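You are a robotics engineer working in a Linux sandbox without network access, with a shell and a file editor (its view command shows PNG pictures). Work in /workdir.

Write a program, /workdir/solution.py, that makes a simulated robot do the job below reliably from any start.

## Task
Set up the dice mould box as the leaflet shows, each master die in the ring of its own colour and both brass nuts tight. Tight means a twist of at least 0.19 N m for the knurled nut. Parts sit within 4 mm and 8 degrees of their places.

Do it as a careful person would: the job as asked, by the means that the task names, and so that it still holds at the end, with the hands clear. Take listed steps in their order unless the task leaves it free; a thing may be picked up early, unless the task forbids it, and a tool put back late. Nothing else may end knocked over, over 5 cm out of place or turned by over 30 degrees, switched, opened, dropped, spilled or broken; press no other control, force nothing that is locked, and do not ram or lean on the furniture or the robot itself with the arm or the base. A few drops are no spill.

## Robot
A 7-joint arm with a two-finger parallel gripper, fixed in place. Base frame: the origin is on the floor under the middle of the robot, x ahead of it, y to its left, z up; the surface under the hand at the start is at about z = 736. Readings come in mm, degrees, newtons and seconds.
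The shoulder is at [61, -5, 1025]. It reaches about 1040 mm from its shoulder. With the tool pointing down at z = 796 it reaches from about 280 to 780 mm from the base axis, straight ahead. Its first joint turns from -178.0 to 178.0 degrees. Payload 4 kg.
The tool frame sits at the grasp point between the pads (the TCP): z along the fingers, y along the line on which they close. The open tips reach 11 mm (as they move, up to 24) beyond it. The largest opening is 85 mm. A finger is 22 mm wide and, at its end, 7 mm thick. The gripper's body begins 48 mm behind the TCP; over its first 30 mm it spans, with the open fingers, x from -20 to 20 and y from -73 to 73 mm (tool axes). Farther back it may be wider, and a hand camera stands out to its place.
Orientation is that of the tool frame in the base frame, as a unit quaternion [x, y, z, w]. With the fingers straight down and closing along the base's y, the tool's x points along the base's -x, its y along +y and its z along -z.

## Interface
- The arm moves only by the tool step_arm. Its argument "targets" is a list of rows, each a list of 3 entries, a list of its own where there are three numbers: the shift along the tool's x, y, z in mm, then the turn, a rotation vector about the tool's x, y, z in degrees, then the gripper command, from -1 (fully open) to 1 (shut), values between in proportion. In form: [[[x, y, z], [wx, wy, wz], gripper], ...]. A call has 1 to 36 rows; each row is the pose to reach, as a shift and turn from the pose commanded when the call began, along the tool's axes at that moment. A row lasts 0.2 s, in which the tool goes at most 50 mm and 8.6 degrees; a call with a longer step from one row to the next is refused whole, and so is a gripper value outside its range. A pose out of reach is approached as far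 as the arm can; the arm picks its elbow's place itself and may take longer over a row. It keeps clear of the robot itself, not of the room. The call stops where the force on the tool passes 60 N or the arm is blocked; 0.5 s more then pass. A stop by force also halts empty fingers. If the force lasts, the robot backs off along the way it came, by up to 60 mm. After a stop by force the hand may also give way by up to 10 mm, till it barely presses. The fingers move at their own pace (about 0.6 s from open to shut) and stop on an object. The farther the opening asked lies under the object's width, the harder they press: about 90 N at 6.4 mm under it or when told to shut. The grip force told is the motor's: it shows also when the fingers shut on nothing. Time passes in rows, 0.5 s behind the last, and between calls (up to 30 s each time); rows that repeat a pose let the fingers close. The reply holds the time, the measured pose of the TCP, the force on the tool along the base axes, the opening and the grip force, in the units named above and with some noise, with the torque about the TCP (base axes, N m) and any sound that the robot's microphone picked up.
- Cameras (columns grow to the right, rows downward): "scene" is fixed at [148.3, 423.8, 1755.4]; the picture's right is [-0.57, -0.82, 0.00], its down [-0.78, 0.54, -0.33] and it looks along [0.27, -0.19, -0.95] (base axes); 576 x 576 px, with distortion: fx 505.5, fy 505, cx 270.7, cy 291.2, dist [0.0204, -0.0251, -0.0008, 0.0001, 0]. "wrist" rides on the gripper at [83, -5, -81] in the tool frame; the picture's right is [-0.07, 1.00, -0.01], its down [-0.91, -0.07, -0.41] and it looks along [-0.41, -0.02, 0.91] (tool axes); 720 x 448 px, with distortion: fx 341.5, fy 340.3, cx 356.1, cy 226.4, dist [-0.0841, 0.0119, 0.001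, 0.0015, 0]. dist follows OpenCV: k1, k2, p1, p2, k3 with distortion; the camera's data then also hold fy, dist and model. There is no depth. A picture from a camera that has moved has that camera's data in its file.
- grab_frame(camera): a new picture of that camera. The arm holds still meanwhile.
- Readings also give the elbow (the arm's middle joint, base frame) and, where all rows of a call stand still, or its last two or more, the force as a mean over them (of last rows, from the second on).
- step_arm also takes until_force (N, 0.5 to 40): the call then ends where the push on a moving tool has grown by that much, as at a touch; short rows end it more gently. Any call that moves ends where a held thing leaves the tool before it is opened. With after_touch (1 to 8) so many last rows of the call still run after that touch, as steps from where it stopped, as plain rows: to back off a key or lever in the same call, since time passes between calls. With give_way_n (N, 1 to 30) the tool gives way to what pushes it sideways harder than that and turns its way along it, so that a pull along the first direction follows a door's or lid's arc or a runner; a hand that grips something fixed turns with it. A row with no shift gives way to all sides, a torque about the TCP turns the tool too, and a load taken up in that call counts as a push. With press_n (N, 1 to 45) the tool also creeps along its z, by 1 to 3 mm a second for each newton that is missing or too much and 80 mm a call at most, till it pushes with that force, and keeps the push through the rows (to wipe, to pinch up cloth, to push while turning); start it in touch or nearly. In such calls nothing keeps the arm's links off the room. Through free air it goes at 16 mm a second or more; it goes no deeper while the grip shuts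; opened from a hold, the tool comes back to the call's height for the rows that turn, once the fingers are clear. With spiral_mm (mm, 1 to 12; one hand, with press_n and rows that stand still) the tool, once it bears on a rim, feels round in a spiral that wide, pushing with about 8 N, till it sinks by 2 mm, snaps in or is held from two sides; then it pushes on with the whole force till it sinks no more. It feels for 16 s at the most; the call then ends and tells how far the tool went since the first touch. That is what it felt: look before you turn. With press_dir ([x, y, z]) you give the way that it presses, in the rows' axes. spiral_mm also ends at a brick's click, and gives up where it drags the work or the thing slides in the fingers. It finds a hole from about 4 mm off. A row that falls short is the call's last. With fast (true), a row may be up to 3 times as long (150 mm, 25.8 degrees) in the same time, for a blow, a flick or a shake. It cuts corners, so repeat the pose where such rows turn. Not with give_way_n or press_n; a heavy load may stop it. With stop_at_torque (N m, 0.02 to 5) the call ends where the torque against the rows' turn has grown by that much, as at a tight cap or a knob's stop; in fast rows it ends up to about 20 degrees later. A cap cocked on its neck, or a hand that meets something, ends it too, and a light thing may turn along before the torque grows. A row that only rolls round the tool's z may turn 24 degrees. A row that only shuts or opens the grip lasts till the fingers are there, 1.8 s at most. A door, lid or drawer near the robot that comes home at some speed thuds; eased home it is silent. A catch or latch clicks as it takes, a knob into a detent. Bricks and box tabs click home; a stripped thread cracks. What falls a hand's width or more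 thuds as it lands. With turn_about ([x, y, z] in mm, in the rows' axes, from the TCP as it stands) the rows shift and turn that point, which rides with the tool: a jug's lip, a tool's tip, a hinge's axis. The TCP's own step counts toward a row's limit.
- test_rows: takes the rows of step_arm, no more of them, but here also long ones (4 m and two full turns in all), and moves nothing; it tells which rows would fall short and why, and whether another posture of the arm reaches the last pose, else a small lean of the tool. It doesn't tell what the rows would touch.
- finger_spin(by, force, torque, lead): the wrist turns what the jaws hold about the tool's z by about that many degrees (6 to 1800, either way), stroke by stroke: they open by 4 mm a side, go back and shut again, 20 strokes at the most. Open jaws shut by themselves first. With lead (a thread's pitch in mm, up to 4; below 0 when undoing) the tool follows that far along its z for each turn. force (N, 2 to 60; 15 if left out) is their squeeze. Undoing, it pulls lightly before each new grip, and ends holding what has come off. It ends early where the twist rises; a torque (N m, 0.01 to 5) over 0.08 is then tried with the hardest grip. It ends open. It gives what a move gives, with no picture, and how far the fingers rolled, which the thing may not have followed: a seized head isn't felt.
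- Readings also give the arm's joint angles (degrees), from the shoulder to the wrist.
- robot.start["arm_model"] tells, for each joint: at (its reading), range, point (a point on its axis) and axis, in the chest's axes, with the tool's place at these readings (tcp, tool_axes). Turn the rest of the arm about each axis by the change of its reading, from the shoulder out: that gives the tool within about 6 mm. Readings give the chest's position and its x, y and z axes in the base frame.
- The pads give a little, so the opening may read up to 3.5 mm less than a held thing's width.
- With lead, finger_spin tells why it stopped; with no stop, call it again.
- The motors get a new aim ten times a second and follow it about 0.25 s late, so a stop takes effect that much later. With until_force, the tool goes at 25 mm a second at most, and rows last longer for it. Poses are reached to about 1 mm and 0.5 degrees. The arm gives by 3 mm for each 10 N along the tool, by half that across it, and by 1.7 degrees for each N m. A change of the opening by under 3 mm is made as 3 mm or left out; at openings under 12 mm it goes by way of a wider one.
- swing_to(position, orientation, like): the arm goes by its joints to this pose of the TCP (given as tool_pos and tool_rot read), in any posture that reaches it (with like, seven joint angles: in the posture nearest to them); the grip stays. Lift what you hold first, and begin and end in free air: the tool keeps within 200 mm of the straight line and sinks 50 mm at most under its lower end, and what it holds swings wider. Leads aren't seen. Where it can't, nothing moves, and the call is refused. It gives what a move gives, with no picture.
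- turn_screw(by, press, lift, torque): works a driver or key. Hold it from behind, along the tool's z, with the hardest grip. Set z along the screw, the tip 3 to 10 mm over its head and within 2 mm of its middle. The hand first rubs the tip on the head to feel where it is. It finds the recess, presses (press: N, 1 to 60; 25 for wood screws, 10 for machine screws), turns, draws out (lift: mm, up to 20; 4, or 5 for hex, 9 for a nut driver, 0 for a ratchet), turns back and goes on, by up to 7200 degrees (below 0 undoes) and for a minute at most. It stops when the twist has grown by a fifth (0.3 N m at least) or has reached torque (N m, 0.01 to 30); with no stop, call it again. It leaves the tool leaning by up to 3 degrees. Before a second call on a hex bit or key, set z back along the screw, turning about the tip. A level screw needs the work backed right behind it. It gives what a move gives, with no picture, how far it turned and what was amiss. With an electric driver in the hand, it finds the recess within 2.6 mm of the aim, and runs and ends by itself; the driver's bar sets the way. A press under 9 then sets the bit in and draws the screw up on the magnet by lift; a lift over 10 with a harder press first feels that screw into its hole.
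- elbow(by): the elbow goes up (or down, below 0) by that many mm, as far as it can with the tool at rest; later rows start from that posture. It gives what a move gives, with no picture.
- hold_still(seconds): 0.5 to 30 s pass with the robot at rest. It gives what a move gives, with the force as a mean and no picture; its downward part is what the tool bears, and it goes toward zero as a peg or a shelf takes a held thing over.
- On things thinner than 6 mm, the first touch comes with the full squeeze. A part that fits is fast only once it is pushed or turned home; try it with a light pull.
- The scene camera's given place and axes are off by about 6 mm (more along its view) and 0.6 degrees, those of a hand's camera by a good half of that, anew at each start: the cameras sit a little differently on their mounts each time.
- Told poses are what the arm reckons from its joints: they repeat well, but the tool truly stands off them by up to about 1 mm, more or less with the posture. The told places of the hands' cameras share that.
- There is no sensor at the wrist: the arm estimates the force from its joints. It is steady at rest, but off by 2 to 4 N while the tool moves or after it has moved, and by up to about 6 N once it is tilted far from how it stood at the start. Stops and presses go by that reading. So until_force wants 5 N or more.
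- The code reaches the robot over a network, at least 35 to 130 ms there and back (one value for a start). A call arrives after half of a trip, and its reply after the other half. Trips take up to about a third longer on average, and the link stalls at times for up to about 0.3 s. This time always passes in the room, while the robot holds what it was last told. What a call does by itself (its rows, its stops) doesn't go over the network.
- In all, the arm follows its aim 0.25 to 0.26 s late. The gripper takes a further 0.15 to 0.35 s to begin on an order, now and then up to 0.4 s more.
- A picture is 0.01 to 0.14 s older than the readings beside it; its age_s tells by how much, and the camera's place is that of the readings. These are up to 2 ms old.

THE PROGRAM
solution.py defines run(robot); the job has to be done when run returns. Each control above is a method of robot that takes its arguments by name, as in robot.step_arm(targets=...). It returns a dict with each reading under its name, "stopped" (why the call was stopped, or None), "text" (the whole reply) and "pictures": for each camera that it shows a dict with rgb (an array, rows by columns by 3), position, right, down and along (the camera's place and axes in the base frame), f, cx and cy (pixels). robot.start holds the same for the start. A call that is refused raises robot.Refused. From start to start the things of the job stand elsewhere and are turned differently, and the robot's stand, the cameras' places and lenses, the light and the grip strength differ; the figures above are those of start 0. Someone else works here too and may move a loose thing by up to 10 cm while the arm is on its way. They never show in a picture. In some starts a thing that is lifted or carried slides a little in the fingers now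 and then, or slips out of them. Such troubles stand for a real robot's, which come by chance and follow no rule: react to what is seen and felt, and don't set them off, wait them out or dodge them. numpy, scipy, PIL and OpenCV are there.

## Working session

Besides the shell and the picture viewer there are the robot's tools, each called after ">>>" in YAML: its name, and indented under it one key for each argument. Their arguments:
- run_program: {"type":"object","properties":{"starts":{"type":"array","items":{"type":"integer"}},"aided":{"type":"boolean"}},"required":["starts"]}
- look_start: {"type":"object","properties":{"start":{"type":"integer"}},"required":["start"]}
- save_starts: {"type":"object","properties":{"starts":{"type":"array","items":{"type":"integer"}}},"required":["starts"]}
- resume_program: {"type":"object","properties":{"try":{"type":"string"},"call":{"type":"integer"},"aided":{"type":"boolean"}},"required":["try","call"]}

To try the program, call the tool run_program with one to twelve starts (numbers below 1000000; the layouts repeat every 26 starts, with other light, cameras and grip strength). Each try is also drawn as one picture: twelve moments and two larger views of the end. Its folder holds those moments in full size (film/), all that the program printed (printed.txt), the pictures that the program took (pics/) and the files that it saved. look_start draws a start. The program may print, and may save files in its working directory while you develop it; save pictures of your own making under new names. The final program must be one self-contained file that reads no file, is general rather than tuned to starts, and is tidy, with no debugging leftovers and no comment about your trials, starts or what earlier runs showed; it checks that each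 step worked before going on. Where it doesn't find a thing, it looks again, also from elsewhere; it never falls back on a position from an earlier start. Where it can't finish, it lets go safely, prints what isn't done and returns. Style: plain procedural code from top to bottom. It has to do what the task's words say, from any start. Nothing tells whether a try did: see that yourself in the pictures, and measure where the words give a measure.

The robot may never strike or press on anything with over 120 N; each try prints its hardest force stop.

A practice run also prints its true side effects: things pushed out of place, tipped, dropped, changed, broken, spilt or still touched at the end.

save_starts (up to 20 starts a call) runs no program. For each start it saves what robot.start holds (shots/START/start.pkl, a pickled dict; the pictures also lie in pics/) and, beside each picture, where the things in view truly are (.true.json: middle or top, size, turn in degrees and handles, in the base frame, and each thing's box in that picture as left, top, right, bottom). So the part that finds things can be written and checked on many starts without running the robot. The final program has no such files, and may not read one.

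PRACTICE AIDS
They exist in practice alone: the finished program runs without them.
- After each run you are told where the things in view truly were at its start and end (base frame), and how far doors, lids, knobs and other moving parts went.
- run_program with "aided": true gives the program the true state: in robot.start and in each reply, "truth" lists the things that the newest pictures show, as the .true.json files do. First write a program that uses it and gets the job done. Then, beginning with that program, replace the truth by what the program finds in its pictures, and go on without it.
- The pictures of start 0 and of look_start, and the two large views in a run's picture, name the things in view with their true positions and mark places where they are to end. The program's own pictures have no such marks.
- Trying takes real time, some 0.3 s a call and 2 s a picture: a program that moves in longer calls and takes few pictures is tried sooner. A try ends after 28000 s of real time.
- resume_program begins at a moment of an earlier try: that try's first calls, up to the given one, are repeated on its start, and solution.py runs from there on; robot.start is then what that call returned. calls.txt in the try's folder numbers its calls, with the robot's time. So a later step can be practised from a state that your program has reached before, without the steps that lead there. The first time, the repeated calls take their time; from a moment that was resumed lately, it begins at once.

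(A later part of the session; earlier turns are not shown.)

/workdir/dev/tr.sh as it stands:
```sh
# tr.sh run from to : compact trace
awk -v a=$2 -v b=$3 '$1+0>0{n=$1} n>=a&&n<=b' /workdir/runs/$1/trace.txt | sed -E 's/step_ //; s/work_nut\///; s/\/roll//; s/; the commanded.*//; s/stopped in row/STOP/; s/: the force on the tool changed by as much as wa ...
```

```bash
cd /workdir; cat dev/nt.sh; for s in 400 401 402 403 404 405 406 407 408 409 410 411; do echo == $s; grep -E 'NOTE (gap|tight|stroke.*STOP)|# twist' runs/041_start$s/trace.txt | awk '/NOTE gap/{printf "g%s ",$4} /STOP/{printf "STOP "} /# twist/{t[n++]=$4 ($5?"/"$5:"")} /NOTE tight/{printf "\n   tw:"; for(i=(n>9?n-9:0);i<n;i++)printf " %s",t[i]; n=0; printf "  | %s turned %s swung %.1f sd %s press %s w %s %s %s\n",$4,$5,$6,$9,$11,$12,$13,$14}'; done
```

```text
grep -hE '^# (twist|NOTE (gap|stroke|tight|yaw)|SETBACK)' /workdir/runs/$1/trace.txt | sed -E 's/# twist //; s/# NOTE (gap|tight)/\n\1/; s/# NOTE //;s/([0-9]\.[0-9]{2})[0-9]+/\1/g' | tr '\n' '|' | sed 's/||/\n/g' | sed 's/ |/|/g; s/ 0\././g; s/ -0\./-./g' | cut -c1-${2:-700}; echo
== 400
g5.11 g1.21 g0.61 g5.41 g1.51 g0.31 g0.71 
   tw: 0.04 0.10 0.15 0.12 0.01 0.32 0.46 0.23 0.33  | True turned 256 swung 0.1 sd 0.05 press 19 w 24.0 24.0 24.0
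g0.11 
   tw: 0.04 0.13 0.25 0.10 0.33 0.32 0.37 0.26 0.40  | True turned 214 swung 0.1 sd 0.06 press 19 w 24.0 24.0 24.0
== 401
g6.07 g1.47 g0.67 g6.17 g1.57 g0.67 g0.77 
   tw: 0.10 0.04 0.04 0.08 0.00 0.03 0.12 0.00 -0.03  | False turned 283 swung -0.2 sd 0.07 press 18 w 24.4 24.4 24.4
g0.17 
   tw: 0.09 0.11 0.20 0.42 0.29 0.25 0.40 0.35  | True turned 48 swung 0.2 sd 0.08 press 18 w 24.8 24.4 24.4
g0.67 
   tw: 0.16 0.03 0.03 0.08 0.25 0.20 0.01 0.14 1.36  | True turned 276 swung 0.1 sd 0.05 press 18 w 24.4 24.4 24.4
== 402
g4.76 g1.36 g0.66 g4.86 STOP g3.66 g1.06 g0.86 STOP g0.96 g0.16 g0.56 
   tw: 0.25 0.20 0.09 0.14 0.20 0.16 0.01 0.17 0.19  | False turned 284 swung 0.2 sd 0.08 press 12 w 24.8 24.8 24.8
g-0.14 
   tw: 0.20 0.24 0.29 0.42 0.03 0.21 0.40 0.46 0.59  | True turned 89 swung 0.1 sd 0.11 press 12 w 25.2 24.8 25.2
g0.16 
   tw: 0.53 0.49 0.63  | True turned 32 swung 0.2 sd 0.08 press 12 w 25.2 25.2 25.2
== 403
g5.48 g1.18 g1.38 g0.28 g5.48 g1.78 g0.98 g0.48 g0.18 
   tw: -0.16 0.12 0.10 0.24 0.22 0.28 0.27 0.43 0.49  | True turned 160 swung -0.1 sd 0.05 press 14 w 23.5 23.5 24.0
g0.48 
   tw: 0.11 0.07 0.21 0.13 0.14 0.28 0.05 0.16 0.77/2  | True turned 241 swung 1.8 sd 0.05 press 14 w 23.5 23.5 24.5
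== 404
g5.70 g1.40 g0.80 g0.40 g5.80 g1.70 g0.50 g0.50 
   tw: -0.01 0.14 0.17 0.23 0.37 0.17 0.31 0.44 0.36  | True turned 178 swung 0.0 sd 0.06 press 8 w 24.5 24.5 24.5
g0.40 
   tw: 0.24 0.26 0.34 0.23 0.26 0.33 0.39 0.24 0.46  | True turned 220 swung 0.1 sd 0.05 press 8 w 24.5 24.5 24.8
== 405
g5.15 g1.25 g0.75 g0.65 g5.15 g1.75 g0.35 g0.55 
   tw: 0.12 0.12 -0.02 0.08 -0.05 0.17 0.31 0.54 0.36  | True turned 169 swung 0.1 sd 0.07 press 12 w 24.4 24.1 24.1
g0.25 
   tw: -0.01 0.13 0.12 0.11 0.27 0.10 0.09 0.26 0.95  | True turned 241 swung 0.2 sd 0.06 press 12 w 24.4 24.1 24.4
== 406
g5.73 g1.53 g1.13 g0.43 g5.93 g1.43 g0.83 g0.63 g0.23 
   tw: 0.22 0.34 0.26 0.34 0.24 0.34 0.29 0.38 0.48  | True turned 113 swung -0.5 sd 0.08 press 18 w 24.8 24.4 24.4
g0.23 
   tw: 0.28 -0.01 0.24 -0.07 0.11 0.15 0.34 0.36 0.41  | True turned 210 swung -0.2 sd 0.07 press 18 w 24.4 24.4 24.4
== 407
g4.89 g1.19 g0.79 g0.59 g5.09 g1.39 g0.39 g0.29 
   tw: 0.08 0.07 0.06 0.11 0.05 0.16 0.20 0.14 0.24  | False turned 278 swung -0.2 sd 0.06 press 20 w 23.7 23.7 23.7
g-0.01 
   tw: 0.10 0.17 0.32 0.32 0.55  | True turned 34 swung 0.1 sd 0.06 press 20 w 23.1 23.1 23.7
g0.29 
   tw: 0.14 0.18 0.12 0.13 0.20 0.22 0.09 -0.01 1.30  | True turned 256 swung 0.2 sd 0.07 press 20 w 23.1 23.1 23.7
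== 408
g5.06 g1.36 g0.66 g5.16 g1.46 g0.76 g0.46 g0.66 
   tw: -0.02 -0.01 0.06 -0.11 -0.04 0.08 0.11 0.17 0.16  | False turned 278 swung -0.3 sd 0.06 press 12 w 23.9 23.9 23.9
g0.16 
   tw: 0.27 0.29 0.27 0.35 0.42  | True turned 29 swung -0.7 sd 0.06 press 11 w 23.9 23.9 24.4
g0.36 
   tw: 0.09 0.21 0.19 0.12 0.11 0.06 0.08 0.59 0.64  | True turned 259 swung 0.0 sd 0.05 press 12 w 23.9 23.9 24.8
== 409
g5.87 STOP g2.77 g0.87 g0.47 g6.27 g1.77 g0.87 g0.47 g0.47 
   tw: 0.35 0.27 0.20 0.26 0.28 0.29 0.34 0.18 0.21  | False turned 279 swung -0.7 sd 0.09 press 19 w 23.2 23.2 23.6
g0.47 
   tw: 0.62 0.55 0.41/1  | True turned 23 swung 1.3 sd 0.06 press 19 w 23.6 23.6 23.6
g0.37 
   tw: 0.15 0.15 0.39 0.21 0.14 0.24 0.31 0.34 0.44  | True turned 229 swung 0.8 sd 0.06 press 19 w 23.2 23.2 23.2
== 410
g4.79 g1.39 g0.49 g5.39 g1.29 g0.39 g0.59 
   tw: 0.03 0.11 0.19 0.14 0.04 0.17 0.35 0.47 0.48  | True turned 269 swung 0.1 sd 0.05 press 12 w 25.5 24.8 24.8
g0.59 
   tw: -0.10 0.14 0.04 -0.05 0.15 0.19 0.42 0.21 0.55  | True turned 259 swung 0.1 sd 0.06 press 12 w 25.2 24.8 25.2
== 411
g6.05 g1.15 g0.75 g5.85 g1.65 g0.45 g0.55 
   tw: 0.14 0.01 0.07 0.03 0.10 0.04 0.12 0.16 0.12  | False turned 279 swung -0.1 sd 0.05 press 19 w 25.2 24.8 25.2
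g0.15 
   tw: 0.25 0.15 0.21 0.17 0.06 0.31 0.33 0.35 0.40  | True turned 46 swung -0.2 sd 0.04 press 19 w 25.2 25.2 25.2
g0.35 
   tw: 0.26 0.20 0.12 0.20 0.17 0.23 0.15 0.20 0.86  | True turned 260 swung 0.5 sd 0.04 press 19 w 25.2 24.8 25.2
```

```bash
cd /workdir; cat dev/tw.sh; sh dev/tw.sh 041_start411 "SETBACK" 1 14 | cut -c1-260; grep -n -i "stopped\|60 N" runs/041_start411/trace.txt | grep -v until_force | cut -c1-330 | head
```

```text
# tw.sh run pattern nth : notes from the nth match of pattern on
awk -v p="$2" -v k=${3:-1} '$0~p{c++} c>=k{ if($1+0>0) n=$1; if($1~/^#/&&$2!="faces"&&$2!="plate"&&$2!="short"&&!($2=="plan"&&$0~/inf/)) print n,$0; else if($0~/thud|sound/) print substr($0,1,60), substr($0,length($0)-60)}' /workdir/runs/$1/trace.txt | sed -E 's/([0-9])\.[0-9]+( |\])/\1\2/g; s/  +/ /g; s/ agree.*//' | cut -c1-130 | head -${4:-40}
 # SETBACK fitting a cone the fingers did not get hold of it
326 # examine cone [716 269 737 0. 0. 0. 1. ] 1.0100018164821873
326 # plan cone 1 23 0 [546 -25 752] 7 [22 0. 0. ]
331 # locate cone [715 269 737 0. 0. 0. ] moved [-0 -0] fit [-0 -0]
346 # stands 0.71
346 ## fitting a cone 648.6
346 # plan cone 2 23 5 [510 333 737] 36 [36 5. 0. ]
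351 # locate cone [644 432 737 0. 0. 0. ] moved [-0 -0] fit [-0 -0]
373 # examine cone [512 334 737 0. 0. 0. 1. ] 1.0733642689387004
373 # plan cone 2 23 0 [381 31. 752] -37 [36 0. 0. ]
377 # locate cone [510 333 737 0. 0. 0. ] moved [-1 -0 ] fit [-1 -1. ]
392 # stands 0.66
392 ## fitting a cone 743.2
392 # plan cone 2 23 0 [535 52 752] 52 [18 0. 0. ]
395:298 step_ release/set_jaws/roll  t 558.4 p 392.2 -46.2 779.8 h -7.0 -0.1 0.0 F 0.5 0.1 -0.3 T -0.2 0.04 -0.04 w 19.6 0.1 stops so far: 1, the hardest at 60 N
396:299 step_ release  t 559.6 p 391.9 -46.0 835.4 h -7.0 0.0 0.0 F -0.7 0.9 -0.4 T -0.33 0.01 -0.03 w 19.6 0.1 stops so far: 1, the hardest at 60 N
402:301 step_ take/set_jaws/roll  t 561.3 p 392.1 -46.0 835.3 h -7.0 -0.1 0.0 F -0.7 0.7 -0.4 T -0.3 0.0 -0.03 w 23.4 0.0 stops so far: 1, the hardest at 60 N
403:302 step_ take  t 562.3 p 392.2 -46.1 883.6 h -7.0 0.0 0.0 F 0.5 0.6 -1.0 T -0.23 0.1 -0.06 w 23.4 0.4 stops so far: 1, the hardest at 60 N
404:303 swing take  t 566.5 p 688.5 199.2 882.7 h 17.4 0.1 0.1 F -0.3 0.5 0.2 T -0.14 0.01 -0.07 w 23.4 0.1 stops so far: 1, the hardest at 60 N
408:306 step_ take  t 570.8 p 688.6 198.4 802.1 h 17.4 0.1 0.1 F -0.6 0.4 0.3 T -0.16 -0.15 0.01 w 23.4 0.0 stops so far: 1, the hardest at 60 N
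410:308 step_ take/set_jaws/roll  t 574.2 p 688.1 198.4 766.5 h 17.4 0.1 0.1 F 0.5 -1.0 0.4 T 0.1 0.03 -0.02 w 5.2 0.0 stops so far: 1, the hardest at 60 N
412:309 step_ let_go/set_jaws/roll  t 575.6 p 688.1 198.4 766.5 h 17.4 0.1 0.1 F 0.5 -1.0 0.4 T 0.11 0.04 -0.02 w 8.4 0.0 stops so far: 1, the hardest at 60 N
413:310 step_ let_go/lift  t 576.8 p 688.1 198.6 786.6 h 17.4 0.1 0.1 F 1.0 -0.1 -1.2 T -0.14 0.09 -0.08 w 8.4 0.6 stops so far: 1, the hardest at 60 N
414:311 step_ choose/set_jaws/roll  t 578.8 p 688.0 198.5 786.2 h 17.4 0.1 0.1 F 1.1 0.0 -1.2 T -0.15 0.11 -0.09 w 85.0 0.0 stops so far: 1, the hardest at 60 N
```

```bash
cd /workdir; sed -n '384,395p;404,410p' runs/041_start411/trace.txt | cut -c1-330; echo ...; n=$(grep -n "stops so far: 2" runs/041_start411/trace.txt | head -1 | cut -d: -f1); sed -n "$((n-9)),$((n+1))p" runs/041_start411/trace.txt | sed 's/stops so far.*//' | cut -c1-330
```

```text
290 PIC 54 line_up
# plate [0.43 0.35 0.36 0.04] 0.95
291 step_ line_up  t 548.2 p 392.8 -46.5 801.4 h -7.0 -0.2 0.0 F -0.1 0.6 0.5 T -0.17 -0.06 0.04 w 11.9 42.4
292 step_ lead_in/lower {'until_force': 7} t 549.6 p 393.3 -46.6 787.4 h -7.0 -0.3 0.0 F -0.2 1.0 -1.1 T -0.31 -0.05 0.01 w 11.9 42.5
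293 step_ lead_in/lower {'until_force': 7} t 551.7 p 392.2 -46.4 783.4 h -7.0 -0.3 0.0 F 0.5 1.2 -0.5 T -0.35 0.07 0.03 w 11.9 43.1 stopped in row 7: the force on the tool changed by as much as was asked; the commanded pose now lies on the row's line, as far along as the tool got
# short 4.3 1 [-0.71  0.08 -4.34]
294 step_ lead_in/lift  t 552.7 p 393.2 -46.1 789.8 h -7.0 -0.2 0.0 F -0.1 1.1 -0.2 T -0.32 0.03 -0.04 w 11.9 42.5
295 step_ lead_in  t 553.5 p 393.1 -46.0 789.5 h -7.0 -0.2 0.0 F -0.1 1.1 -0.2 T -0.31 0.02 -0.04 w 11.9 42.4
296 step_ lead_in/lower {'until_force': 7} t 554.4 p 393.0 -45.9 788.2 h -7.0 -0.3 0.0 F -0.4 0.8 0.0 T -0.21 0.0 -0.02 w 11.9 42.7
297 step_ lead_in/lower {'until_force': 7} t 557.2 p 392.2 -46.2 779.8 h -7.0 -0.1 0.0 F 0.6 0.2 -0.1 T -0.21 0.04 -0.03 w 11.9 42.6 stops so far: 1, the hardest at 60 N stopped in row 11: the force on the tool passed its limit at 60 N (the readings are from after the stop); the commanded pose is now the measured one
# short 0.7 2 [-0.71 -0.12 -0.75]
298 step_ release/set_jaws/roll  t 558.4 p 392.2 -46.2 779.8 h -7.0 -0.1 0.0 F 0.5 0.1 -0.3 T -0.2 0.04 -0.04 w 19.6 0.1 stops so far: 1, the hardest at 60 N
303 swing take  t 566.5 p 688.5 199.2 882.7 h 17.4 0.1 0.1 F -0.3 0.5 0.2 T -0.14 0.01 -0.07 w 23.4 0.1 stops so far: 1, the hardest at 60 N
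304 step_ take {'until_force': 20} t 569.7 p 688.9 199.1 816.1 h 17.4 0.1 0.1 F 0.0 1.2 -0.4 T -0.37 -0.02 0.1 w 23.4 0.1 stops so far: 1, the hardest at 60 N
305 PIC 56 take
# locate cone [688.22 198.26 737.37   0.     0.     0.  ] moved [-0.66 -0.49] fit [-0.66  0.21] agree 0.87 share 1.00
306 step_ take  t 570.8 p 688.6 198.4 802.1 h 17.4 0.1 0.1 F -0.6 0.4 0.3 T -0.16 -0.15 0.01 w 23.4 0.0 stops so far: 1, the hardest at 60 N
307 step_ take {'until_force': 9} t 573.0 p 688.1 198.3 766.3 h 17.4 0.1 0.1 F 0.6 -1.0 0.5 T 0.1 0.04 -0.02 w 23.4 0.1 stops so far: 1, the hardest at 60 N
308 step_ take/set_jaws/roll  t 574.2 p 688.1 198.4 766.5 h 17.4 0.1 0.1 F 0.5 -1.0 0.4 T 0.1 0.03 -0.02 w 5.2 0.0 stops so far: 1, the hardest at 60 N
...
381 step_ take/lift  t 726.9 p 511.6 334.1 786.8 h 36.4 0.0 0.0 F 0.3 0.9 0.2 T -0.19 0.07 -0.09 w 11.9 43.2 
382 step_ line_up  t 728.3 p 510.9 333.4 882.4 h 36.4 0.0 -0.1 F -0.1 -0.4 -0.8 T -0.06 0.05 -0.1 w 11.9 42.9 
383 swing line_up  t 731.2 p 381.4 31.4 882.8 h -37.1 -0.3 -0.0 F 1.2 0.2 0.2 T -0.04 0.22 -0.05 w 11.9 43.1 
384 step_ line_up {'until_force': 20} t 732.6 p 382.1 30.7 863.0 h -37.0 -0.2 0.1 F -0.1 1.5 0.9 T -0.2 -0.02 0.03 w 11.9 43.2 
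385 step_ line_up/lower {'until_force': 9} t 735.8 p 382.1 31.1 800.6 h -37.0 -0.2 0.1 F 0.0 -0.4 -0.1 T -0.05 0.15 -0.05 w 11.9 42.6 
386 PIC 69 line_up
# plate [ 0.85 -0.1   0.42  0.01] 0.98
387 step_ line_up  t 736.8 p 382.1 31.2 800.6 h -37.0 -0.2 0.1 F -0.1 -0.5 -0.1 T -0.04 0.14 -0.05 w 11.9 43.1 
388 step_ lead_in/lower {'until_force': 7} t 738.2 p 382.1 31.2 788.0 h -37.0 -0.2 0.1 F 0.4 0.2 0.3 T -0.15 0.11 -0.01 w 11.9 42.7 
389 step_ lead_in/lower {'until_force': 7} t 740.8 p 382.0 31.4 780.0 h -37.0 -0.2 0.1 F 0.7 0.2 0.6 T -0.03 0.14 0.0 w 11.9 42.8 
# short 1.4 1 [-0.58 -0.03 -1.37]
```

View /workdir/runs/041_start411/film.png

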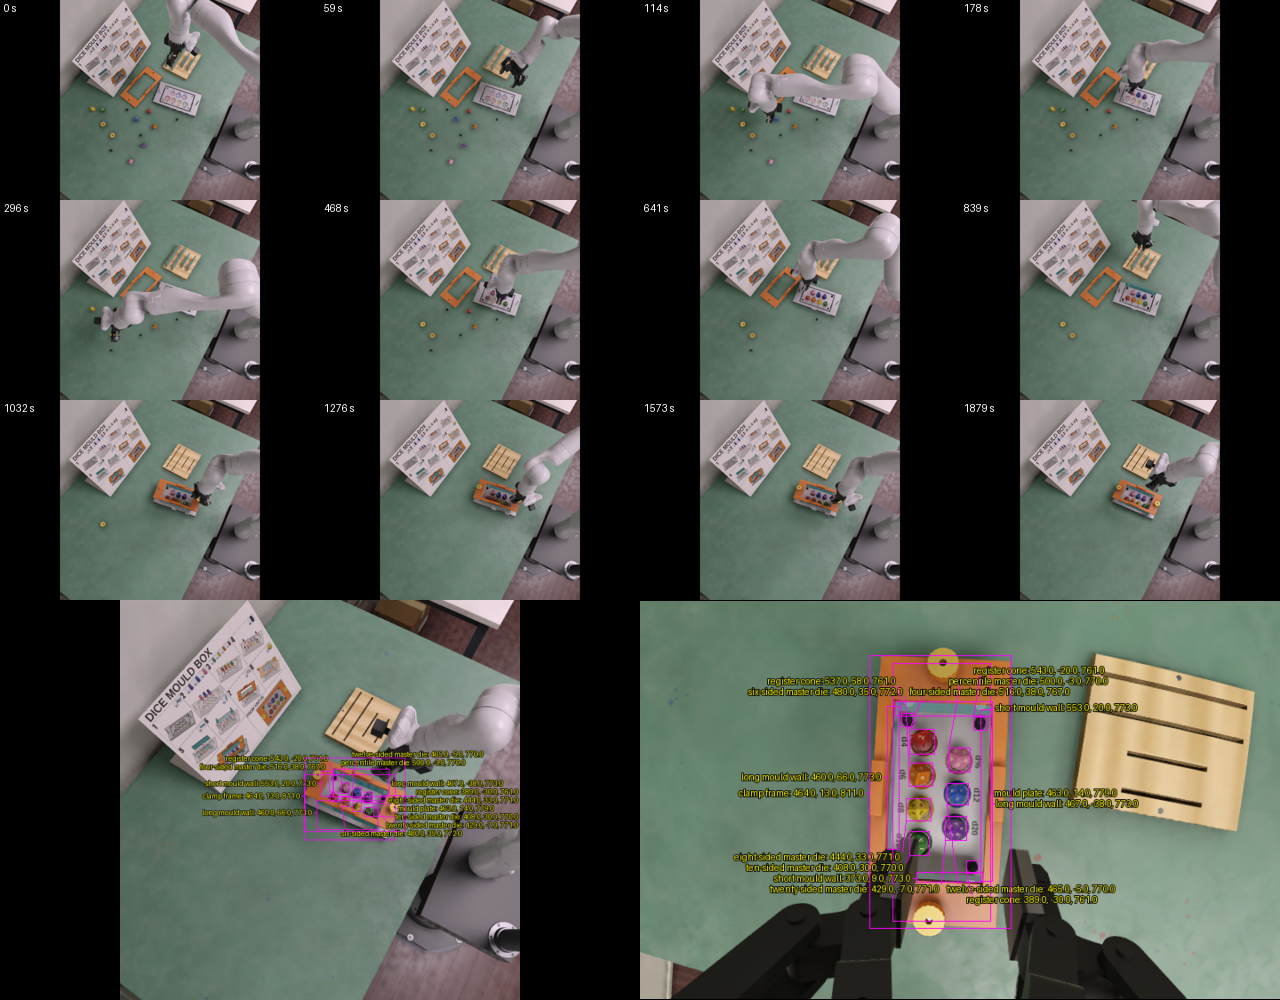

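```bash
cd /workdir; grep -H "passed its limit" runs/*/trace.txt | sed -E 's/runs\///; s/\/trace.txt:/ /; s/ t [0-9.]+ p/ p/; s/ F .*passed its limit at/ ->/; s/\(the readings.*//' | cut -c1-170 | tail -70
```

```text
022_start108 505 step_ rearrange/set_down  p 693.4 214.0 847.2 h 19.2 11.3 -0.7 -> 66 N 
022_start108 509 step_ let_go/set_down  p 695.7 213.5 846.9 h 19.0 13.0 -1.9 -> 64 N 
022_start108 513 step_ let_go/set_down  p 694.9 212.3 847.1 h 19.3 14.7 -3.2 -> 63 N 
022_start108 517 step_ let_go/set_down  p 695.5 212.5 846.9 h 19.1 16.6 -4.6 -> 61 N 
041_start411 297 step_ lead_in/lower {'until_force': 7} p 392.2 -46.2 779.8 h -7.0 -0.1 0.0 -> 60 N 
041_start411 389 step_ lead_in/lower {'until_force': 7} p 382.0 31.4 780.0 h -37.0 -0.2 0.1 -> 60 N 
```

```bash
cd /workdir; for s in 411 406 402; do grep -B1 -h "^# short" runs/041_start$s/trace.txt | grep -v "^--" | paste - - | sed -E 's/step_ lead_in\/lower \{.until_force.: 7\} t [0-9.]+//; s/ T [-0-9. ]+ w/ w/; s/stops so far: [0-9], the hardest at [0-9]+ N//; s/: the force on the tool (changed|passed)[^#]*/ \1 /; s/\[.*//' | cut -c1-150; echo; done
```

```text
56  p 430.2 -20.6 779.6 h -7.2 0.1 -0.0 F -0.5 1.1 0.7 w 21.7 40.5 stopped in row 11 changed # short 0.9 1 
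76  p 466.2 -16.2 782.4 h -6.9 -0.3 0.0 F 0.3 0.3 -1.7 w 22.0 41.5 stopped in row 8 changed # short 4.5 1 
80  p 465.8 -15.3 779.9 h -6.9 -0.4 -0.1 F 0.6 0.6 0.2 w 22.0 40.4 stopped in row 10 changed # short 2.0 2 
100  p 501.9 -10.8 779.8 h -6.8 -0.2 0.0 F 0.4 1.0 0.1 w 21.7 42.3 stopped in row 11 changed # short 1.1 1 
145  p 407.4 15.2 783.7 h -7.0 0.1 -0.0 F -0.6 0.3 -0.9 w 21.7 41.5 stopped in row 7 changed # short 4.8 1 
149  p 406.5 15.7 779.8 h -7.0 0.1 -0.0 F -0.1 0.6 1.2 w 21.7 41.8 stopped in row 10 changed # short 0.9 2 
233  p 443.0 20.4 779.7 h 7.8 -0.1 0.1 F 1.7 0.2 0.3 w 22.8 48.7 stopped in row 9 changed # short 1.3 1 
253  p 479.4 25.5 779.7 h 7.8 -0.1 -0.0 F -0.1 -0.3 0.0 w 22.4 49.3 stopped in row 10 changed # short 1.9 1 
273  p 514.1 29.8 779.7 h 22.7 -0.2 -0.0 F 0.7 0.5 -0.4 w 22.0 40.0 stopped in row 10 changed # short 1.6 1 
293  p 392.2 -46.4 783.4 h -7.0 -0.3 0.0 F 0.5 1.2 -0.5 w 11.9 43.1 stopped in row 7 changed # short 4.3 1 
297  p 392.2 -46.2 779.8 h -7.0 -0.1 0.0 F 0.6 0.2 -0.1 w 11.9 42.6  stopped in row 11 passed # short 0.7 2 
343  p 544.8 -25.3 780.1 h 7.8 -0.1 0.1 F 0.6 0.2 0.8 w 11.9 43.4  stopped in row 10 changed # short 1.3 1 
389  p 382.0 31.4 780.0 h -37.0 -0.2 0.1 F 0.7 0.2 0.6 w 11.9 42.8  stopped in row 10 passed # short 1.4 1 
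409  p 534.6 51.3 782.8 h 52.8 -0.1 -0.1 F 0.1 -0.3 1.0 w 11.9 43.8  stopped in row 8 changed # short 4.9 1 
413  p 534.3 51.4 780.1 h 52.8 -0.1 -0.1 F -0.3 -1.0 1.8 w 11.9 44.0  stopped in row 11 changed # short 2.2 2 
436  p 471.7 -48.9 804.6 h 7.8 0.0 -0.1 F 0.1 0.8 -0.4 w 4.9 81.6  stopped in row 15 changed # short -0.6 1 
464  p 457.1 54.9 804.6 h 7.8 -0.2 -0.0 F -0.1 1.0 -0.6 w 4.9 81.5  stopped in row 15 changed # short -0.5 1 
492  p 377.7 -28.4 806.4 h -82.0 -0.2 -0.1 F -1.1 0.2 -0.1 w 4.9 81.7  stopped in row 15 changed # short -0.9 1 
520  p 556.6 -3.1 806.3 h -82.0 -0.2 -0.0 F -1.1 0.9 5.7 w 4.9 81.9 	# short -0.6 1 
547  p 457.5 55.6 835.3 h 8.1 -0.2 -0.7 F 1.6 -0.4 4.2 w 11.9 54.5 	# short -2.0 1 
565  p 352.1 -12.6 846.8 h -127.0 0.1 -0.2 F 0.0 -0.2 0.9 w 25.2 35.7  stopped in row 10 changed # short -1.4 1 
609  p 576.2 18.8 847.3 h 8.3 -0.0 0.1 F -0.8 0.8 0.4 w 25.9 48.0  stopped in row 11 changed # short -0.2 1 

56  p 372.4 123.3 773.9 h 26.2 -0.1 -0.0 F 0.5 1.1 1.1 w 21.2 47.8 stopped in row 11 changed # short -0.1 1 
76  p 387.7 91.4 774.1 h -33.7 0.1 -0.0 F -0.4 3.4 0.9 w 21.2 47.8 stopped in row 11 changed # short -0.1 1 
96  p 402.8 59.7 774.0 h -33.8 0.0 0.1 F 2.4 1.3 -1.0 w 21.2 47.2 stopped in row 11 changed # short -0.2 1 
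138  p 398.6 155.5 773.8 h 26.2 -0.1 -0.0 F 0.0 0.8 0.4 w 21.2 48.0 stopped in row 11 changed # short 0.1 1 
165  p 413.7 123.1 778.6 h -63.9 0.0 0.0 F 1.3 0.5 1.0 w 22.0 48.2 stopped in row 7 changed # short 4.4 1 
169  p 412.7 124.2 779.9 h -63.9 0.0 0.0 F -0.8 2.7 0.9 w 22.0 47.6 stopped in row 7 changed # short 5.7 2 
173  p 414.1 123.1 774.1 h -63.9 0.0 0.0 F 1.9 1.8 0.8 w 22.0 47.2 stopped in row 11 changed # short -0.1 3 
215  p 429.1 92.0 773.9 h -64.0 0.0 0.0 F 0.8 -0.2 1.6 w 21.2 47.8 stopped in row 11 changed # short 0.2 1 
235  p 444.3 60.9 777.1 h -33.7 -0.1 0.0 F 2.1 0.6 0.9 w 21.2 47.8 stopped in row 9 changed # short 2.6 1 
255  p 337.7 150.4 774.6 h 25.9 0.2 -0.1 F 0.5 0.2 1.1 w 11.6 45.5 stopped in row 11 changed # short -0.0 1 
301  p 403.3 15.9 774.3 h -3.8 0.0 0.0 F -1.3 0.6 1.7 w 11.6 45.6 stopped in row 11 changed # short 0.2 1 
321  p 405.7 184.5 774.2 h 70.8 -0.0 -0.2 F 0.3 1.0 1.8 w 11.6 45.2 stopped in row 11 changed # short -0.2 1 
367  p 470.0 48.9 774.1 h -18.9 -0.2 -0.2 F 0.0 -0.4 1.0 w 11.6 47.2 stopped in row 11 changed # short 0.0 1 
390  p 357.9 77.2 799.2 h -64.1 0.0 0.0 F 2.2 1.7 -0.2 w 4.8 78.8 stopped in row 14 changed # short -0.6 1 
418  p 449.3 122.1 799.6 h -63.9 -0.1 0.1 F 1.9 0.2 0.9 w 4.8 79.0 stopped in row 14 changed # short -0.9 1 
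446  p 382.7 187.0 801.5 h 26.0 -0.1 -0.0 F 0.2 1.3 3.0 w 4.8 78.7 stopped in row 14 changed # short -0.8 1 
474  p 459.1 29.0 801.3 h 26.1 -0.1 0.1 F 0.4 1.0 0.3 w 4.8 78.6 stopped in row 14 changed # short -0.6 1 
501  p 450.2 122.2 828.6 h -63.9 0.1 -0.1 F -0.1 -1.1 -0.2 w 11.6 47.3 stopped in row 23 changed # short -0.9 1 
530  p 355.4 199.2 840.1 h 71.0 0.0 0.0 F -1.6 0.6 1.1 w 25.2 47.5 stopped in row 10 changed # short -0.9 1 
584  p 451.8 -0.2 839.9 h -18.8 0.0 0.0 F 1.6 0.5 1.5 w 25.6 47.6 stopped in row 11 changed # short -0.9 1 

56  p 459.3 -40.8 785.8 h -8.6 -0.1 0.0 F -0.4 -0.3 0.9 w 21.8 27.3 stopped in row 8 changed # short 4.4 1 
60  p 459.4 -40.5 785.9 h -8.6 -0.1 0.0 F -0.6 0.2 0.4 w 21.8 27.1 stopped in row 8 changed # short 4.5 2 
64  p 459.2 -41.6 786.0 h -8.6 -0.1 -0.1 F -0.6 0.7 1.2 w 21.8 27.1 stopped in row 7 changed # short 4.6 3 
68  p 459.7 -40.5 786.3 h -8.6 -0.1 0.0 F -0.6 -0.2 1.0 w 21.8 26.5 stopped in row 7 changed # short 4.9 4 
72  p 458.4 -41.1 782.0 h -8.6 -0.1 0.0 F -0.6 -0.4 1.2 w 21.8 27.1 stopped in row 11 changed # short 0.6 5 
114  p 473.3 -8.5 782.0 h 36.2 -0.0 0.1 F 0.0 -0.9 1.9 w 21.8 27.4 stopped in row 11 changed # short -0.1 1 
134  p 487.8 24.4 781.9 h 36.2 -0.1 0.2 F 0.3 0.6 0.1 w 21.8 27.8 stopped in row 10 changed # short 1.2 1 
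154  p 416.0 -42.0 782.1 h -8.8 -0.2 0.0 F -0.4 -0.1 2.6 w 21.8 27.0 stopped in row 10 changed # short 0.7 1 
215  p 430.4 -9.5 781.9 h 65.8 -0.2 0.1 F 0.8 0.7 1.9 w 21.8 26.9 stopped in row 10 changed # short 0.2 1 
235  p 445.0 23.5 782.3 h 66.0 0.0 0.0 F -0.3 -0.5 0.2 w 22.1 32.4 stopped in row 11 changed # short -0.0 1 
255  p 458.8 55.3 782.1 h 81.2 -0.1 0.1 F -0.1 0.2 1.0 w 21.8 26.9 stopped in row 11 changed # short 1.0 1 
301  p 460.3 -86.6 782.2 h -8.9 0.1 -0.2 F -0.2 1.0 1.9 w 11.9 28.3 stopped in row 11 changed # short 0.8 1 
321  p 522.3 53.5 786.5 h 21.2 0.0 0.0 F -1.5 0.6 2.2 w 11.9 29.8 stopped in row 8 changed # short 5.1 1 
325  p 522.6 53.6 786.6 h 21.2 0.0 0.0 F -2.0 0.2 3.0 w 11.9 30.4 stopped in row 7 changed # short 5.2 2 
329  p 523.1 52.7 787.6 h 21.2 0.0 0.0 F -1.7 1.0 2.8 w 11.9 30.1 stopped in row 7 changed # short 6.2 3 
333  p 522.8 53.8 786.7 h 21.2 0.0 0.0 F -1.6 0.3 2.2 w 11.9 30.6 stopped in row 7 changed # short 5.3 4 
337  p 521.8 53.1 782.1 h 21.2 0.0 0.0 F -2.4 0.4 2.5 w 11.9 30.1 stopped in row 12 changed # short 0.7 5 
357  p 389.2 -55.6 782.0 h 21.1 -0.0 0.2 F -0.8 0.3 1.6 w 11.9 27.6 stopped in row 11 changed # short 0.5 1 
403  p 451.1 85.5 782.0 h -68.9 0.0 0.0 F -0.3 -0.4 2.6 w 11.9 27.1 stopped in row 11 changed # short 0.6 1 
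428  p 504.2 -21.9 807.8 h 66.1 0.1 -0.1 F -0.8 -0.2 3.6 w 4.8 52.0 stopped in row 15 changed # short -0.8 1 
456  p 408.5 19.9 807.7 h 66.2 0.1 -0.1 F -0.2 1.3 0.8 w 4.8 52.4 stopped in row 15 changed # short -0.8 1 
484  p 437.4 -90.4 809.5 h -24.1 -0.1 0.2 F -0.9 1.0 2.3 w 4.8 52.3 stopped in row 15 changed # short -0.8 1 
512  p 510.1 73.9 809.5 h -24.0 -0.1 0.0 F -1.2 0.1 3.8 w 4.8 51.5 stopped in row 15 changed # short -0.4 1 
539  p 408.3 21.1 836.9 h 66.0 -0.3 -0.9 F -1.8 0.9 4.1 w 11.9 35.6	# short -2.8 1 
568  p 410.5 -104.3 848.2 h -69.0 -0.1 -0.2 F -0.4 0.6 2.2 w 25.8 31.1 stopped in row 10 changed # short -1.9 1 
597  p 501.8 102.8 848.8 h 21.2 -0.1 0.1 F -2.2 0.1 7.7 w 24.8 26.3	# short -1.2 1 
```

```bash
cd /workdir; sh dev/nt.sh 041_start409 900; sh dev/nt.sh 041_start402 900 | tail -7;  sh dev/nt.sh 041_start406 900 | tail -5
```

```text
# SETBACK fitting the yellow die it is not where it was seen
gap 5.87 frame.22|stroke 272|stroke 272|stroke 272|stroke 272|stroke 272 STOP
gap 2.77 frame.42|stroke 228|stroke 228|stroke 228 
gap.87 frame.32|stroke 104 
gap.47 frame.52
gap 6.27 frame.22|stroke 251|stroke 251|stroke 251|stroke 251|stroke 251|stroke 251|stroke 251 
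gap 1.77 frame.22|stroke 189|stroke 189 
gap.87 frame.42|stroke 104 
gap.47 frame.22
gap.47 frame.32|17.02|25-.03|33.03|41.09|49-.08|57.01|65-.16|73.01|81.08|89.01|97-.13|105.07|113-.04|121.10|129.11|137-.03|145-.01|153.07|161-.01|169-.02|177.07|185.05|193-.04|201.02|209-.01|217.14|225.14|228.13|231-.10|239-.02|247.11|255.35|258.27|261.20|264.26|267.28|270.29|273.34|276.18|279.21 
tight False 279-.69 idle-.02.09 press 19 23.2 23.2 23.6
gap.47 frame.12|17.62|20.55|23.41 1
tight True 23 1.34 idle-.04.06 press 19 23.6 23.6 23.6
gap.37 frame.42|17.05|25.14|33.05|41-.01|49.15|57.11|60-.02|68-.00|76.07|84.07|92.15|100.05|108-.00|116.01|124.17|132.25|135.26|138.05|141.06|149-.01|157.09|165.20|168.14|171.07|179.13|187.41|190.27 1|193.14 1|196.13|199.12|202.24|205.15|208.15|211.39|214.21|217.14|220.24|223.31|226.34|229.44 
tight True 229.82 idle-.04.06 press 19 23.2 23.2 23.2|

gap.56 frame-.34|35.08|43-.14|51-.02|59.12|67-.02|75-.03|83-.08|91.04|99-.04|107.18|115.07|118.06|126.26|129.13|132-.01|140.13|148.06|156.14|164.16|167.06|175.03|183-.03|191-.07|199.08|207.11|215.03|223-.02|231-.04|239.35|242.06|245.25|248.20|251.09|254.14|262.20|265.16|268.01|276.17|284.19 
tight False 284.20 idle-.02.08 press 12 24.8 24.8 24.8
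gap-.14 frame-.44|17.13|25.23|28.04|31.15|39.13|42.15|45.27|48.11|51.28|54.08|57.29|60.20|63.24|66.29|69.42|72.03|75.21|83.40|86.46|89.59 
tight True 89.12 idle-.01.11 press 12 25.2 24.8 25.2
gap.16 frame-.54|26.53|29.49|32.63 
tight True 32.22 idle.02.08 press 12 25.2 25.2 25.2|

gap.23 frame-.97|35.03|43.04|51.03|59.13|67.09|75.23|78.09|81.13|89.22|92.34|95.26|98.34|101.24|104.34|107.29|110.38|113.48 
tight True 113-.54 idle.00.08 press 18 24.8 24.4 24.4
gap.23 frame-.57|26.08|34.06|42.20|45.20|48.11|51.12|59.18|62.24|65.35|68.15|71.15|74.17|77.09|80-.05|88.03|96.17|104.15|107.10|110.20|113.15|116.12|119-.01|127.07|135.18|138-.01|146.17|154.26|157.15|160.11|163.07|171.28|174-.01|177.24|185-.07|193.11|201.15|204.34|207.36|210.41 
tight True 210-.15 idle-.01.07 press 18 24.4 24.4 24.4|
```

```bash
cd /workdir; grep -l -i "crack" runs/*/trace.txt | head; grep -h -o -i "sound.*" runs/041*/trace.txt | sort | uniq -c | sort -rn | head; for s in 401 407 405 411; do echo == $s; n=$(grep -n "NOTE tight" runs/041_start$s/trace.txt | tail -1 | cut -d: -f1); sed -n "$((n-7)),$((n+4))p" runs/041_start$s/trace.txt | grep step_ | sed -E 's/stops so far.*//; s/\{.*\} //; s/ t [0-9.]+ p/ p/; s/step_ tighten\///' | cut -c1-150; done
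```

```text
== 401
1043 twist_after p 526.3 184.2 832.4 h -102.2 -0.4 -0.0 F -6.2 -0.3 18.5 T -0.5 0.0 0.04 w 24.4 79.8
1045 twist_after p 526.3 184.5 832.3 h -107.8 -0.2 -0.1 F -5.3 -3.2 18.4 T -0.08 -0.02 1.26 w 24.4 79.8
1047 twist_after p 527.0 186.7 832.2 h -112.4 -0.3 -0.0 F -4.2 -1.3 20.3 T 0.21 -0.14 1.38 w 24.8 79.9
1048 bear_down p 527.8 185.8 832.2 h -114.0 -0.5 -0.1 F 4.9 0.9 1.6 T 0.79 0.56 0.61 w 24.8 79.5
1049 open_round_nut/set_jaws/roll  p 528.0 185.8 832.2 h -113.7 -0.4 0.0 F 2.2 -0.8 -1.4 T -0.04 0.14 -0.01 w 35.6 0.0
1050 lift  p 525.7 184.6 886.5 h -115.3 -0.2 0.0 F 0.6 -0.1 -0.8 T -0.21 -0.11 -0.12 w 35.6 0.0
== 407
1086 twist_after p 589.1 121.5 838.1 h -90.6 0.3 0.2 F -5.8 -2.4 22.2 T 0.06 0.47 0.08 w 23.1 88.7
1088 twist_after p 589.0 121.7 838.2 h -96.6 0.2 -0.3 F -6.1 -2.5 20.0 T -0.29 0.26 1.39 w 23.7 88.7
1090 twist_after p 589.4 122.2 838.0 h -100.8 -0.0 -0.3 F -5.5 -3.9 19.5 T 0.2 0.17 1.78 w 23.9 88.9
1091 bear_down p 589.5 122.1 838.1 h -101.6 0.2 -0.3 F 3.3 -3.2 1.7 T 0.23 -0.13 1.46 w 23.9 88.7
1092 open_round_nut/set_jaws/roll  p 589.5 122.1 838.0 h -101.6 0.2 -0.3 F -0.3 -1.7 1.7 T 0.17 0.14 0.16 w 33.5 0.1
1093 lift  p 588.3 122.0 893.8 h -103.9 -0.2 0.0 F -0.8 -0.8 -1.4 T 0.13 0.05 0.06 w 33.5 0.0
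== 405
951 twist_after p 550.1 206.5 844.4 h -70.2 0.1 0.1 F -5.0 -4.0 13.0 T -0.07 0.11 0.2 w 24.1 52.6
953 twist_after p 550.1 206.4 844.3 h -72.2 0.1 0.1 F -3.9 -5.5 10.8 T 0.12 -0.05 0.89 w 24.4 53.5
955 twist_after p 550.0 206.8 844.2 h -77.2 0.3 0.0 F -3.8 -6.1 13.5 T 0.1 0.07 0.91 w 25.2 52.8
956 bear_down p 550.9 207.3 844.0 h -78.0 0.4 -0.0 F 3.9 -5.0 0.7 T 0.3 0.54 0.62 w 25.2 52.4
957 open_round_nut/set_jaws/roll  p 550.8 207.7 844.7 h -79.0 -0.1 -0.3 F 0.3 -1.2 -0.8 T 0.14 -0.08 -0.07 w 35.1 0.0
958 lift  p 550.6 207.9 900.1 h -79.0 0.0 -0.3 F -0.3 0.7 -2.4 T -0.16 -0.17 -0.13 w 35.1 0.1
== 411
1089 twist_after p 574.7 21.0 840.9 h -110.1 -0.3 0.1 F -6.3 0.3 20.1 T -0.28 0.02 0.05 w 25.2 84.7 
1091 twist_after p 575.0 21.1 840.8 h -111.8 -0.3 -0.2 F -4.5 -1.3 17.3 T -0.25 0.12 0.71 w 25.2 84.7 
1093 twist_after p 577.3 20.9 840.7 h -116.2 -0.1 -0.3 F -0.4 -1.3 17.0 T -0.29 0.16 1.1 w 25.2 85.1 
1094 bear_down p 576.7 20.5 840.8 h -117.1 0.3 -0.2 F 1.4 -2.0 2.9 T -0.18 -0.19 0.49 w 25.2 84.9 
1095 open_round_nut/set_jaws/roll  p 576.7 20.5 840.8 h -116.9 0.2 -0.1 F -0.3 0.4 -0.6 T -0.22 -0.06 -0.09 w 36.0 0.0 
1096 lift  p 574.1 21.8 894.2 h -118.5 -0.2 0.0 F -1.5 1.3 -0.4 T -0.4 -0.21 -0.12 w 36.0 0.0 
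```

```bash
cd /workdir; cat dev/x14.py; cat dev/res.py; cat dev/x13.py | head -40; ls runs | tail -50 | tr '\n' ' '
```

```text
def run(robot):
    restore(robot);S=steps()[-4:]
    for s in S+S[-2:]:
        persist(robot,*s);robot.n+=1;say('# NOTE yaw',robot.r.grab_frame(camera='wrist')['truth'][0]['yaw'])
ATTEMPTS=5
# usage: res.py run pic file  -> solution.py with the state of that picture embedded; call restore(robot) first
import sys,pickle,base64,subprocess
L=pickle.load(open(f'/workdir/runs/{sys.argv[1]}/log.pkl','rb'));e=L[int(sys.argv[2])]
blob=base64.b64encode(pickle.dumps((e[3],e[4]))).decode()
open('/workdir/dev/_res.py','w').write(open(sys.argv[3]).read()+(open('/workdir/dev/inj.py').read()+sys.argv[4]+'\n' if sys.argv[4] else '')+f'''

def restore(robot):
    import pickle,base64
    a,k=pickle.loads(base64.b64decode({blob!r}));arm.update(a);kit.update(k)
    arm['reading']=robot.hold_still(seconds=0.5)
    kit.setdefault('misses',0);kit.setdefault('margins',250)
    if 'tallest' not in kit:
        g=block((-400,-1000,kit['table']),(1100,1000,kit['table']),(10,10,1));kit.update(reviewed=True,tallest=0.,off_mat=g[cKDTree(kit['mat']).query(g)[0]>70])
        for p in kit['loose']:
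            if p['kind'] in WALLS: p['pose'][2]+=28*kit['scale']
''')
subprocess.run(['sh','/workdir/dev/mk.sh','dev/_res.py']);print('resume at call',e[5])
def T(): return arm['reading']['torque'][2]
def run(robot):
    restore(robot);nut=dict(stud=STUDS[1],turned=1400.)
    reach_nut(robot,nut['stud'],1400)
    say('@ still',*[robot.hold_still(seconds=s)['torque'][2] for s in (0.5,)*8+(5,)*6])
    say('@ roll0',*[(roll(robot,0),T())[1] for i in range(10)])
    say('@ jaws',*[(set_jaws(robot,34+8*(i%2)),T())[1] for i in range(10)])
    say('@ tiny',*[(roll(robot,.3),T())[1] for i in range(10)])
    say('@ two',*[(roll(robot,2),T(),robot.hold_still(seconds=0.5)['torque'][2])[1:] for i in range(10)])
    say('@ grip',*[(set_jaws(robot,34*(i%2)),T(),robot.hold_still(seconds=0.5)['torque'][2])[1:] for i in range(10)])
    for i in range(4):
        r=robot.finger_spin(by=720,force=20,torque=0.3,lead=1);say('@',r['clock'],r['tool_pos'],r['text'][-170:].replace('\n',' '),r['truth'][0]['yaw'])
        if r['stopped']: break
    arm['reading']=r;arm['aim']=tool_pose();grip_nut(robot)
    say('@ after',*[(roll(robot,2),T())[1] for i in range(14)])
    say('@ after6',*[(roll(robot,6),T())[1] for i in range(10)])
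    open_round_nut(robot);lift(robot,55);look_at(robot,kit['plate'][:3],330)
023_start108 023_start112 025_start101 025_start103 025_start106 025_start108 025_start109 026_start104 027_start104 028_start200 028_start201 028_start202 028_start203 028_start204 028_start205 028_start206 028_start207 029_start202 032_start204 033_start103 033_start109 033_start201 033_start204 033_start205 034_start109 034_start204 034_start205 035_start104 035_start201 035_start204 036_start201 037_start201 038_start204 039_start204 040_start201 040_start300 040_start301 040_start302 041_start400 041_start401 041_start402 041_start403 041_start404 041_start405 041_start406 041_start407 041_start408 041_start409 041_start410 041_start411 
```

```bash
cd /workdir; for s in 400 401 404 405 407 411; do echo == $s; sh dev/nt.sh 041_start$s 900 | grep -v "stroke\|SETBACK\|^tight" | sed -E 's/\|([0-9]+)(-?\.[0-9]+)/ \1:\2/g' ; done
```

```text
== 400
gap.61 frame.01
gap.31 frame-.09
gap.71 frame-.09 35:-.12 43:.12 51:-.18 59:.08 67:.11 75:-.04 83:.02 91:.10 99:-.04 107:.04 115:.02 123:.02 131:.08 139:-.00 147:.06 155:.01 163:.28 166:.05 169:.10 177:.04 185:.10 193:.08 201:.07 209:-.00 217:.04 225:.10 233:.15 236:.12 239:.01 247:.32 250:.46 253:.23 256:.33 
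gap.11 frame.01 8:.12 16:-.04 24:.01 32:.16 40:.12 43:.07 51:-.01 59:-.12 67:-.07 75:.03 83:.06 91:.02 99:-.08 107:-.02 115:.14 123:.10 131:.16 134:-.05 142:.12 150:.07 158:.07 166:.26 169:.09 172:.11 180:.04 188:.13 196:.25 199:.10 202:.33 205:.32 208:.37 211:.26 214:.40 

== 401
gap.67 frame-.24
gap.67 frame-.04
gap.77 frame-.14 35:.05 43:.05 51:.01 59:.12 67:.06 75:.00 83:-.06 91:-.02 99:.06 107:-.03 115:-.02 123:-.01 131:.04 139:.06 147:.06 155:.04 163:.02 171:.00 179:-.04 187:.00 195:.06 203:.07 211:.06 219:.10 227:.04 235:.04 243:.08 251:.00 259:.03 267:.12 275:.00 283:-.03 
gap.17 frame-.24 17:.09 25:.11 33:.20 36:.42 39:.29 42:.25 45:.40 48:.35 
gap.67 frame-.04 35:.05 43:-.00 51:-.00 59:.10 67:.08 75:.15 83:.08 91:.06 99:.18 107:.12 110:.10 118:.08 126:.06 134:.10 142:-.00 150:.09 158:.05 166:.02 174:.07 182:.06 190:.08 198:.11 206:.15 209:.18 212:.08 215:.22 218:.22 221:.18 224:.22 227:.16 230:.03 238:.03 246:.08 254:.25 257:.20 260:.01 268:.14|276 1.36 

== 404
gap.40 frame-.13
gap.50 frame-.23
gap.50 frame-.13 8:-.08 16:.02 24:.09 32:.02 40:.01 48:.03 56:-.10 64:-.07 72:.00 80:-.02 88:.11 96:-.04 104:.06 112:.03 120:.02 128:.03 136:.07 144:-.01 152:.14 160:.17 163:.23 166:.37 169:.17 172:.31 175:.44 178:.36 
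gap.40 frame-.03 8:.01 16:.10 24:.04 32:.01 40:-.04 48:-.00 56:.04 64:-.01 72:.01 80:.02 88:.04 96:-.03 104:.04 112:.12 120:.09 128:.09 136:.14 144:.15 147:.07 155:-.07 163:.18 171:.12 174:.16 177:.05 185:.15 193:.15 196:.24 199:.26 202:.34 205:.23 208:.26 211:.33 214:.39 217:.24 220:.46 

== 405
gap.65 frame.28
gap.35 frame.28
gap.55 frame.08 8:-.05 16:-.13 24:-.12 32:.00 40:-.03 48:-.01 56:.00 64:-.11 72:-.09 80:-.11 88:-.06 96:-.03 104:-.01 112:-.08 120:.12 128:.12 131:-.02 139:.08 147:-.05 155:.17 163:.31 166:.54 169:.36 
gap.25 frame.38 17:.03 25:-.01 33:.12 41:-.02 49:-.01 57:.09 65:.11 73:.01 81:.14 89:.01 97:-.05 105:.07 113:.19 116:-.04 124:-.11 132:.12 140:-.05 148:-.14 156:.13 164:.05 172:.11 180:.17 183:.07 186:.10 194:.15 197:-.01 205:.13 213:.12 216:.11 224:.27 227:.10 230:.09 238:.26 241:.95 

== 407
gap.59 frame-.18
gap.39 frame.12
gap.29 frame.02 8:.05 16:-.07 24:-.01 32:-.03 40:-.09 48:-.02 56:-.06 64:-.06 72:-.08 80:-.06 88:.07 96:.13 104:-.01 112:-.08 120:.01 128:.08 136:.09 144:.02 152:-.07 160:.01 168:.02 176:-.07 184:-.01 192:.03 200:.06 208:.17 216:-.03 224:.08 232:.07 240:.06 248:.11 256:.05 264:.16 272:.20 275:.14 278:.24 
gap-.01 frame-.28 17:.10 25:.17 28:.32 31:.32 34:.55 
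gap.29 frame.42 26:-.02 34:.04 42:.03 50:.06 58:.11 66:-.01 74:-.06 82:.01 90:.12 98:.06 106:.08 114:.04 122:.03 130:.08 138:.08 146:.09 154:.09 162:.04 170:.08 178:-.01 186:-.12 194:.06 202:.24 205:.14 208:.06 216:.10 224:.15 227:.14 230:.18 233:.12 236:.13 239:.20 242:.22 245:.09 248:-.01|256 1.30 

== 411
gap.75 frame-.03
gap.45 frame.17
gap.55 frame.17 44:.05 52:.14 60:.02 68:.07 76:.07 84:.02 92:.08 100:.14 108:-.04 116:-.02 124:.05 132:.02 140:.16 148:-.01 156:.04 164:.07 172:.07 180:.05 188:.06 196:-.02 204:-.02 212:-.05 220:.14 228:.01 236:.07 244:.03 252:.10 260:.04 268:.12 276:.16 279:.12 
gap.15 frame-.03 17:.25 20:.15 23:.21 26:.17 29:.06 37:.31 40:.33 43:.35 46:.40 
gap.35 frame.17 44:.06 52:.03 60:-.02 68:.05 76:.03 84:-.02 92:.13 100:.08 108:.12 116:.17 119:.10 122:-.00 130:.11 138:.08 146:.01 154:.10 162:.10 170:.13 178:.21 181:.21 184:.28 187:.13 190:.10 198:.18 201:.18 204:.22 207:.17 210:.12 213:.23 216:.15 219:.07 227:.26 230:.27 233:.18 236:.26 239:.20 242:.12 245:.20 248:.17 251:.23 254:.15 257:.20 260:.86 
```

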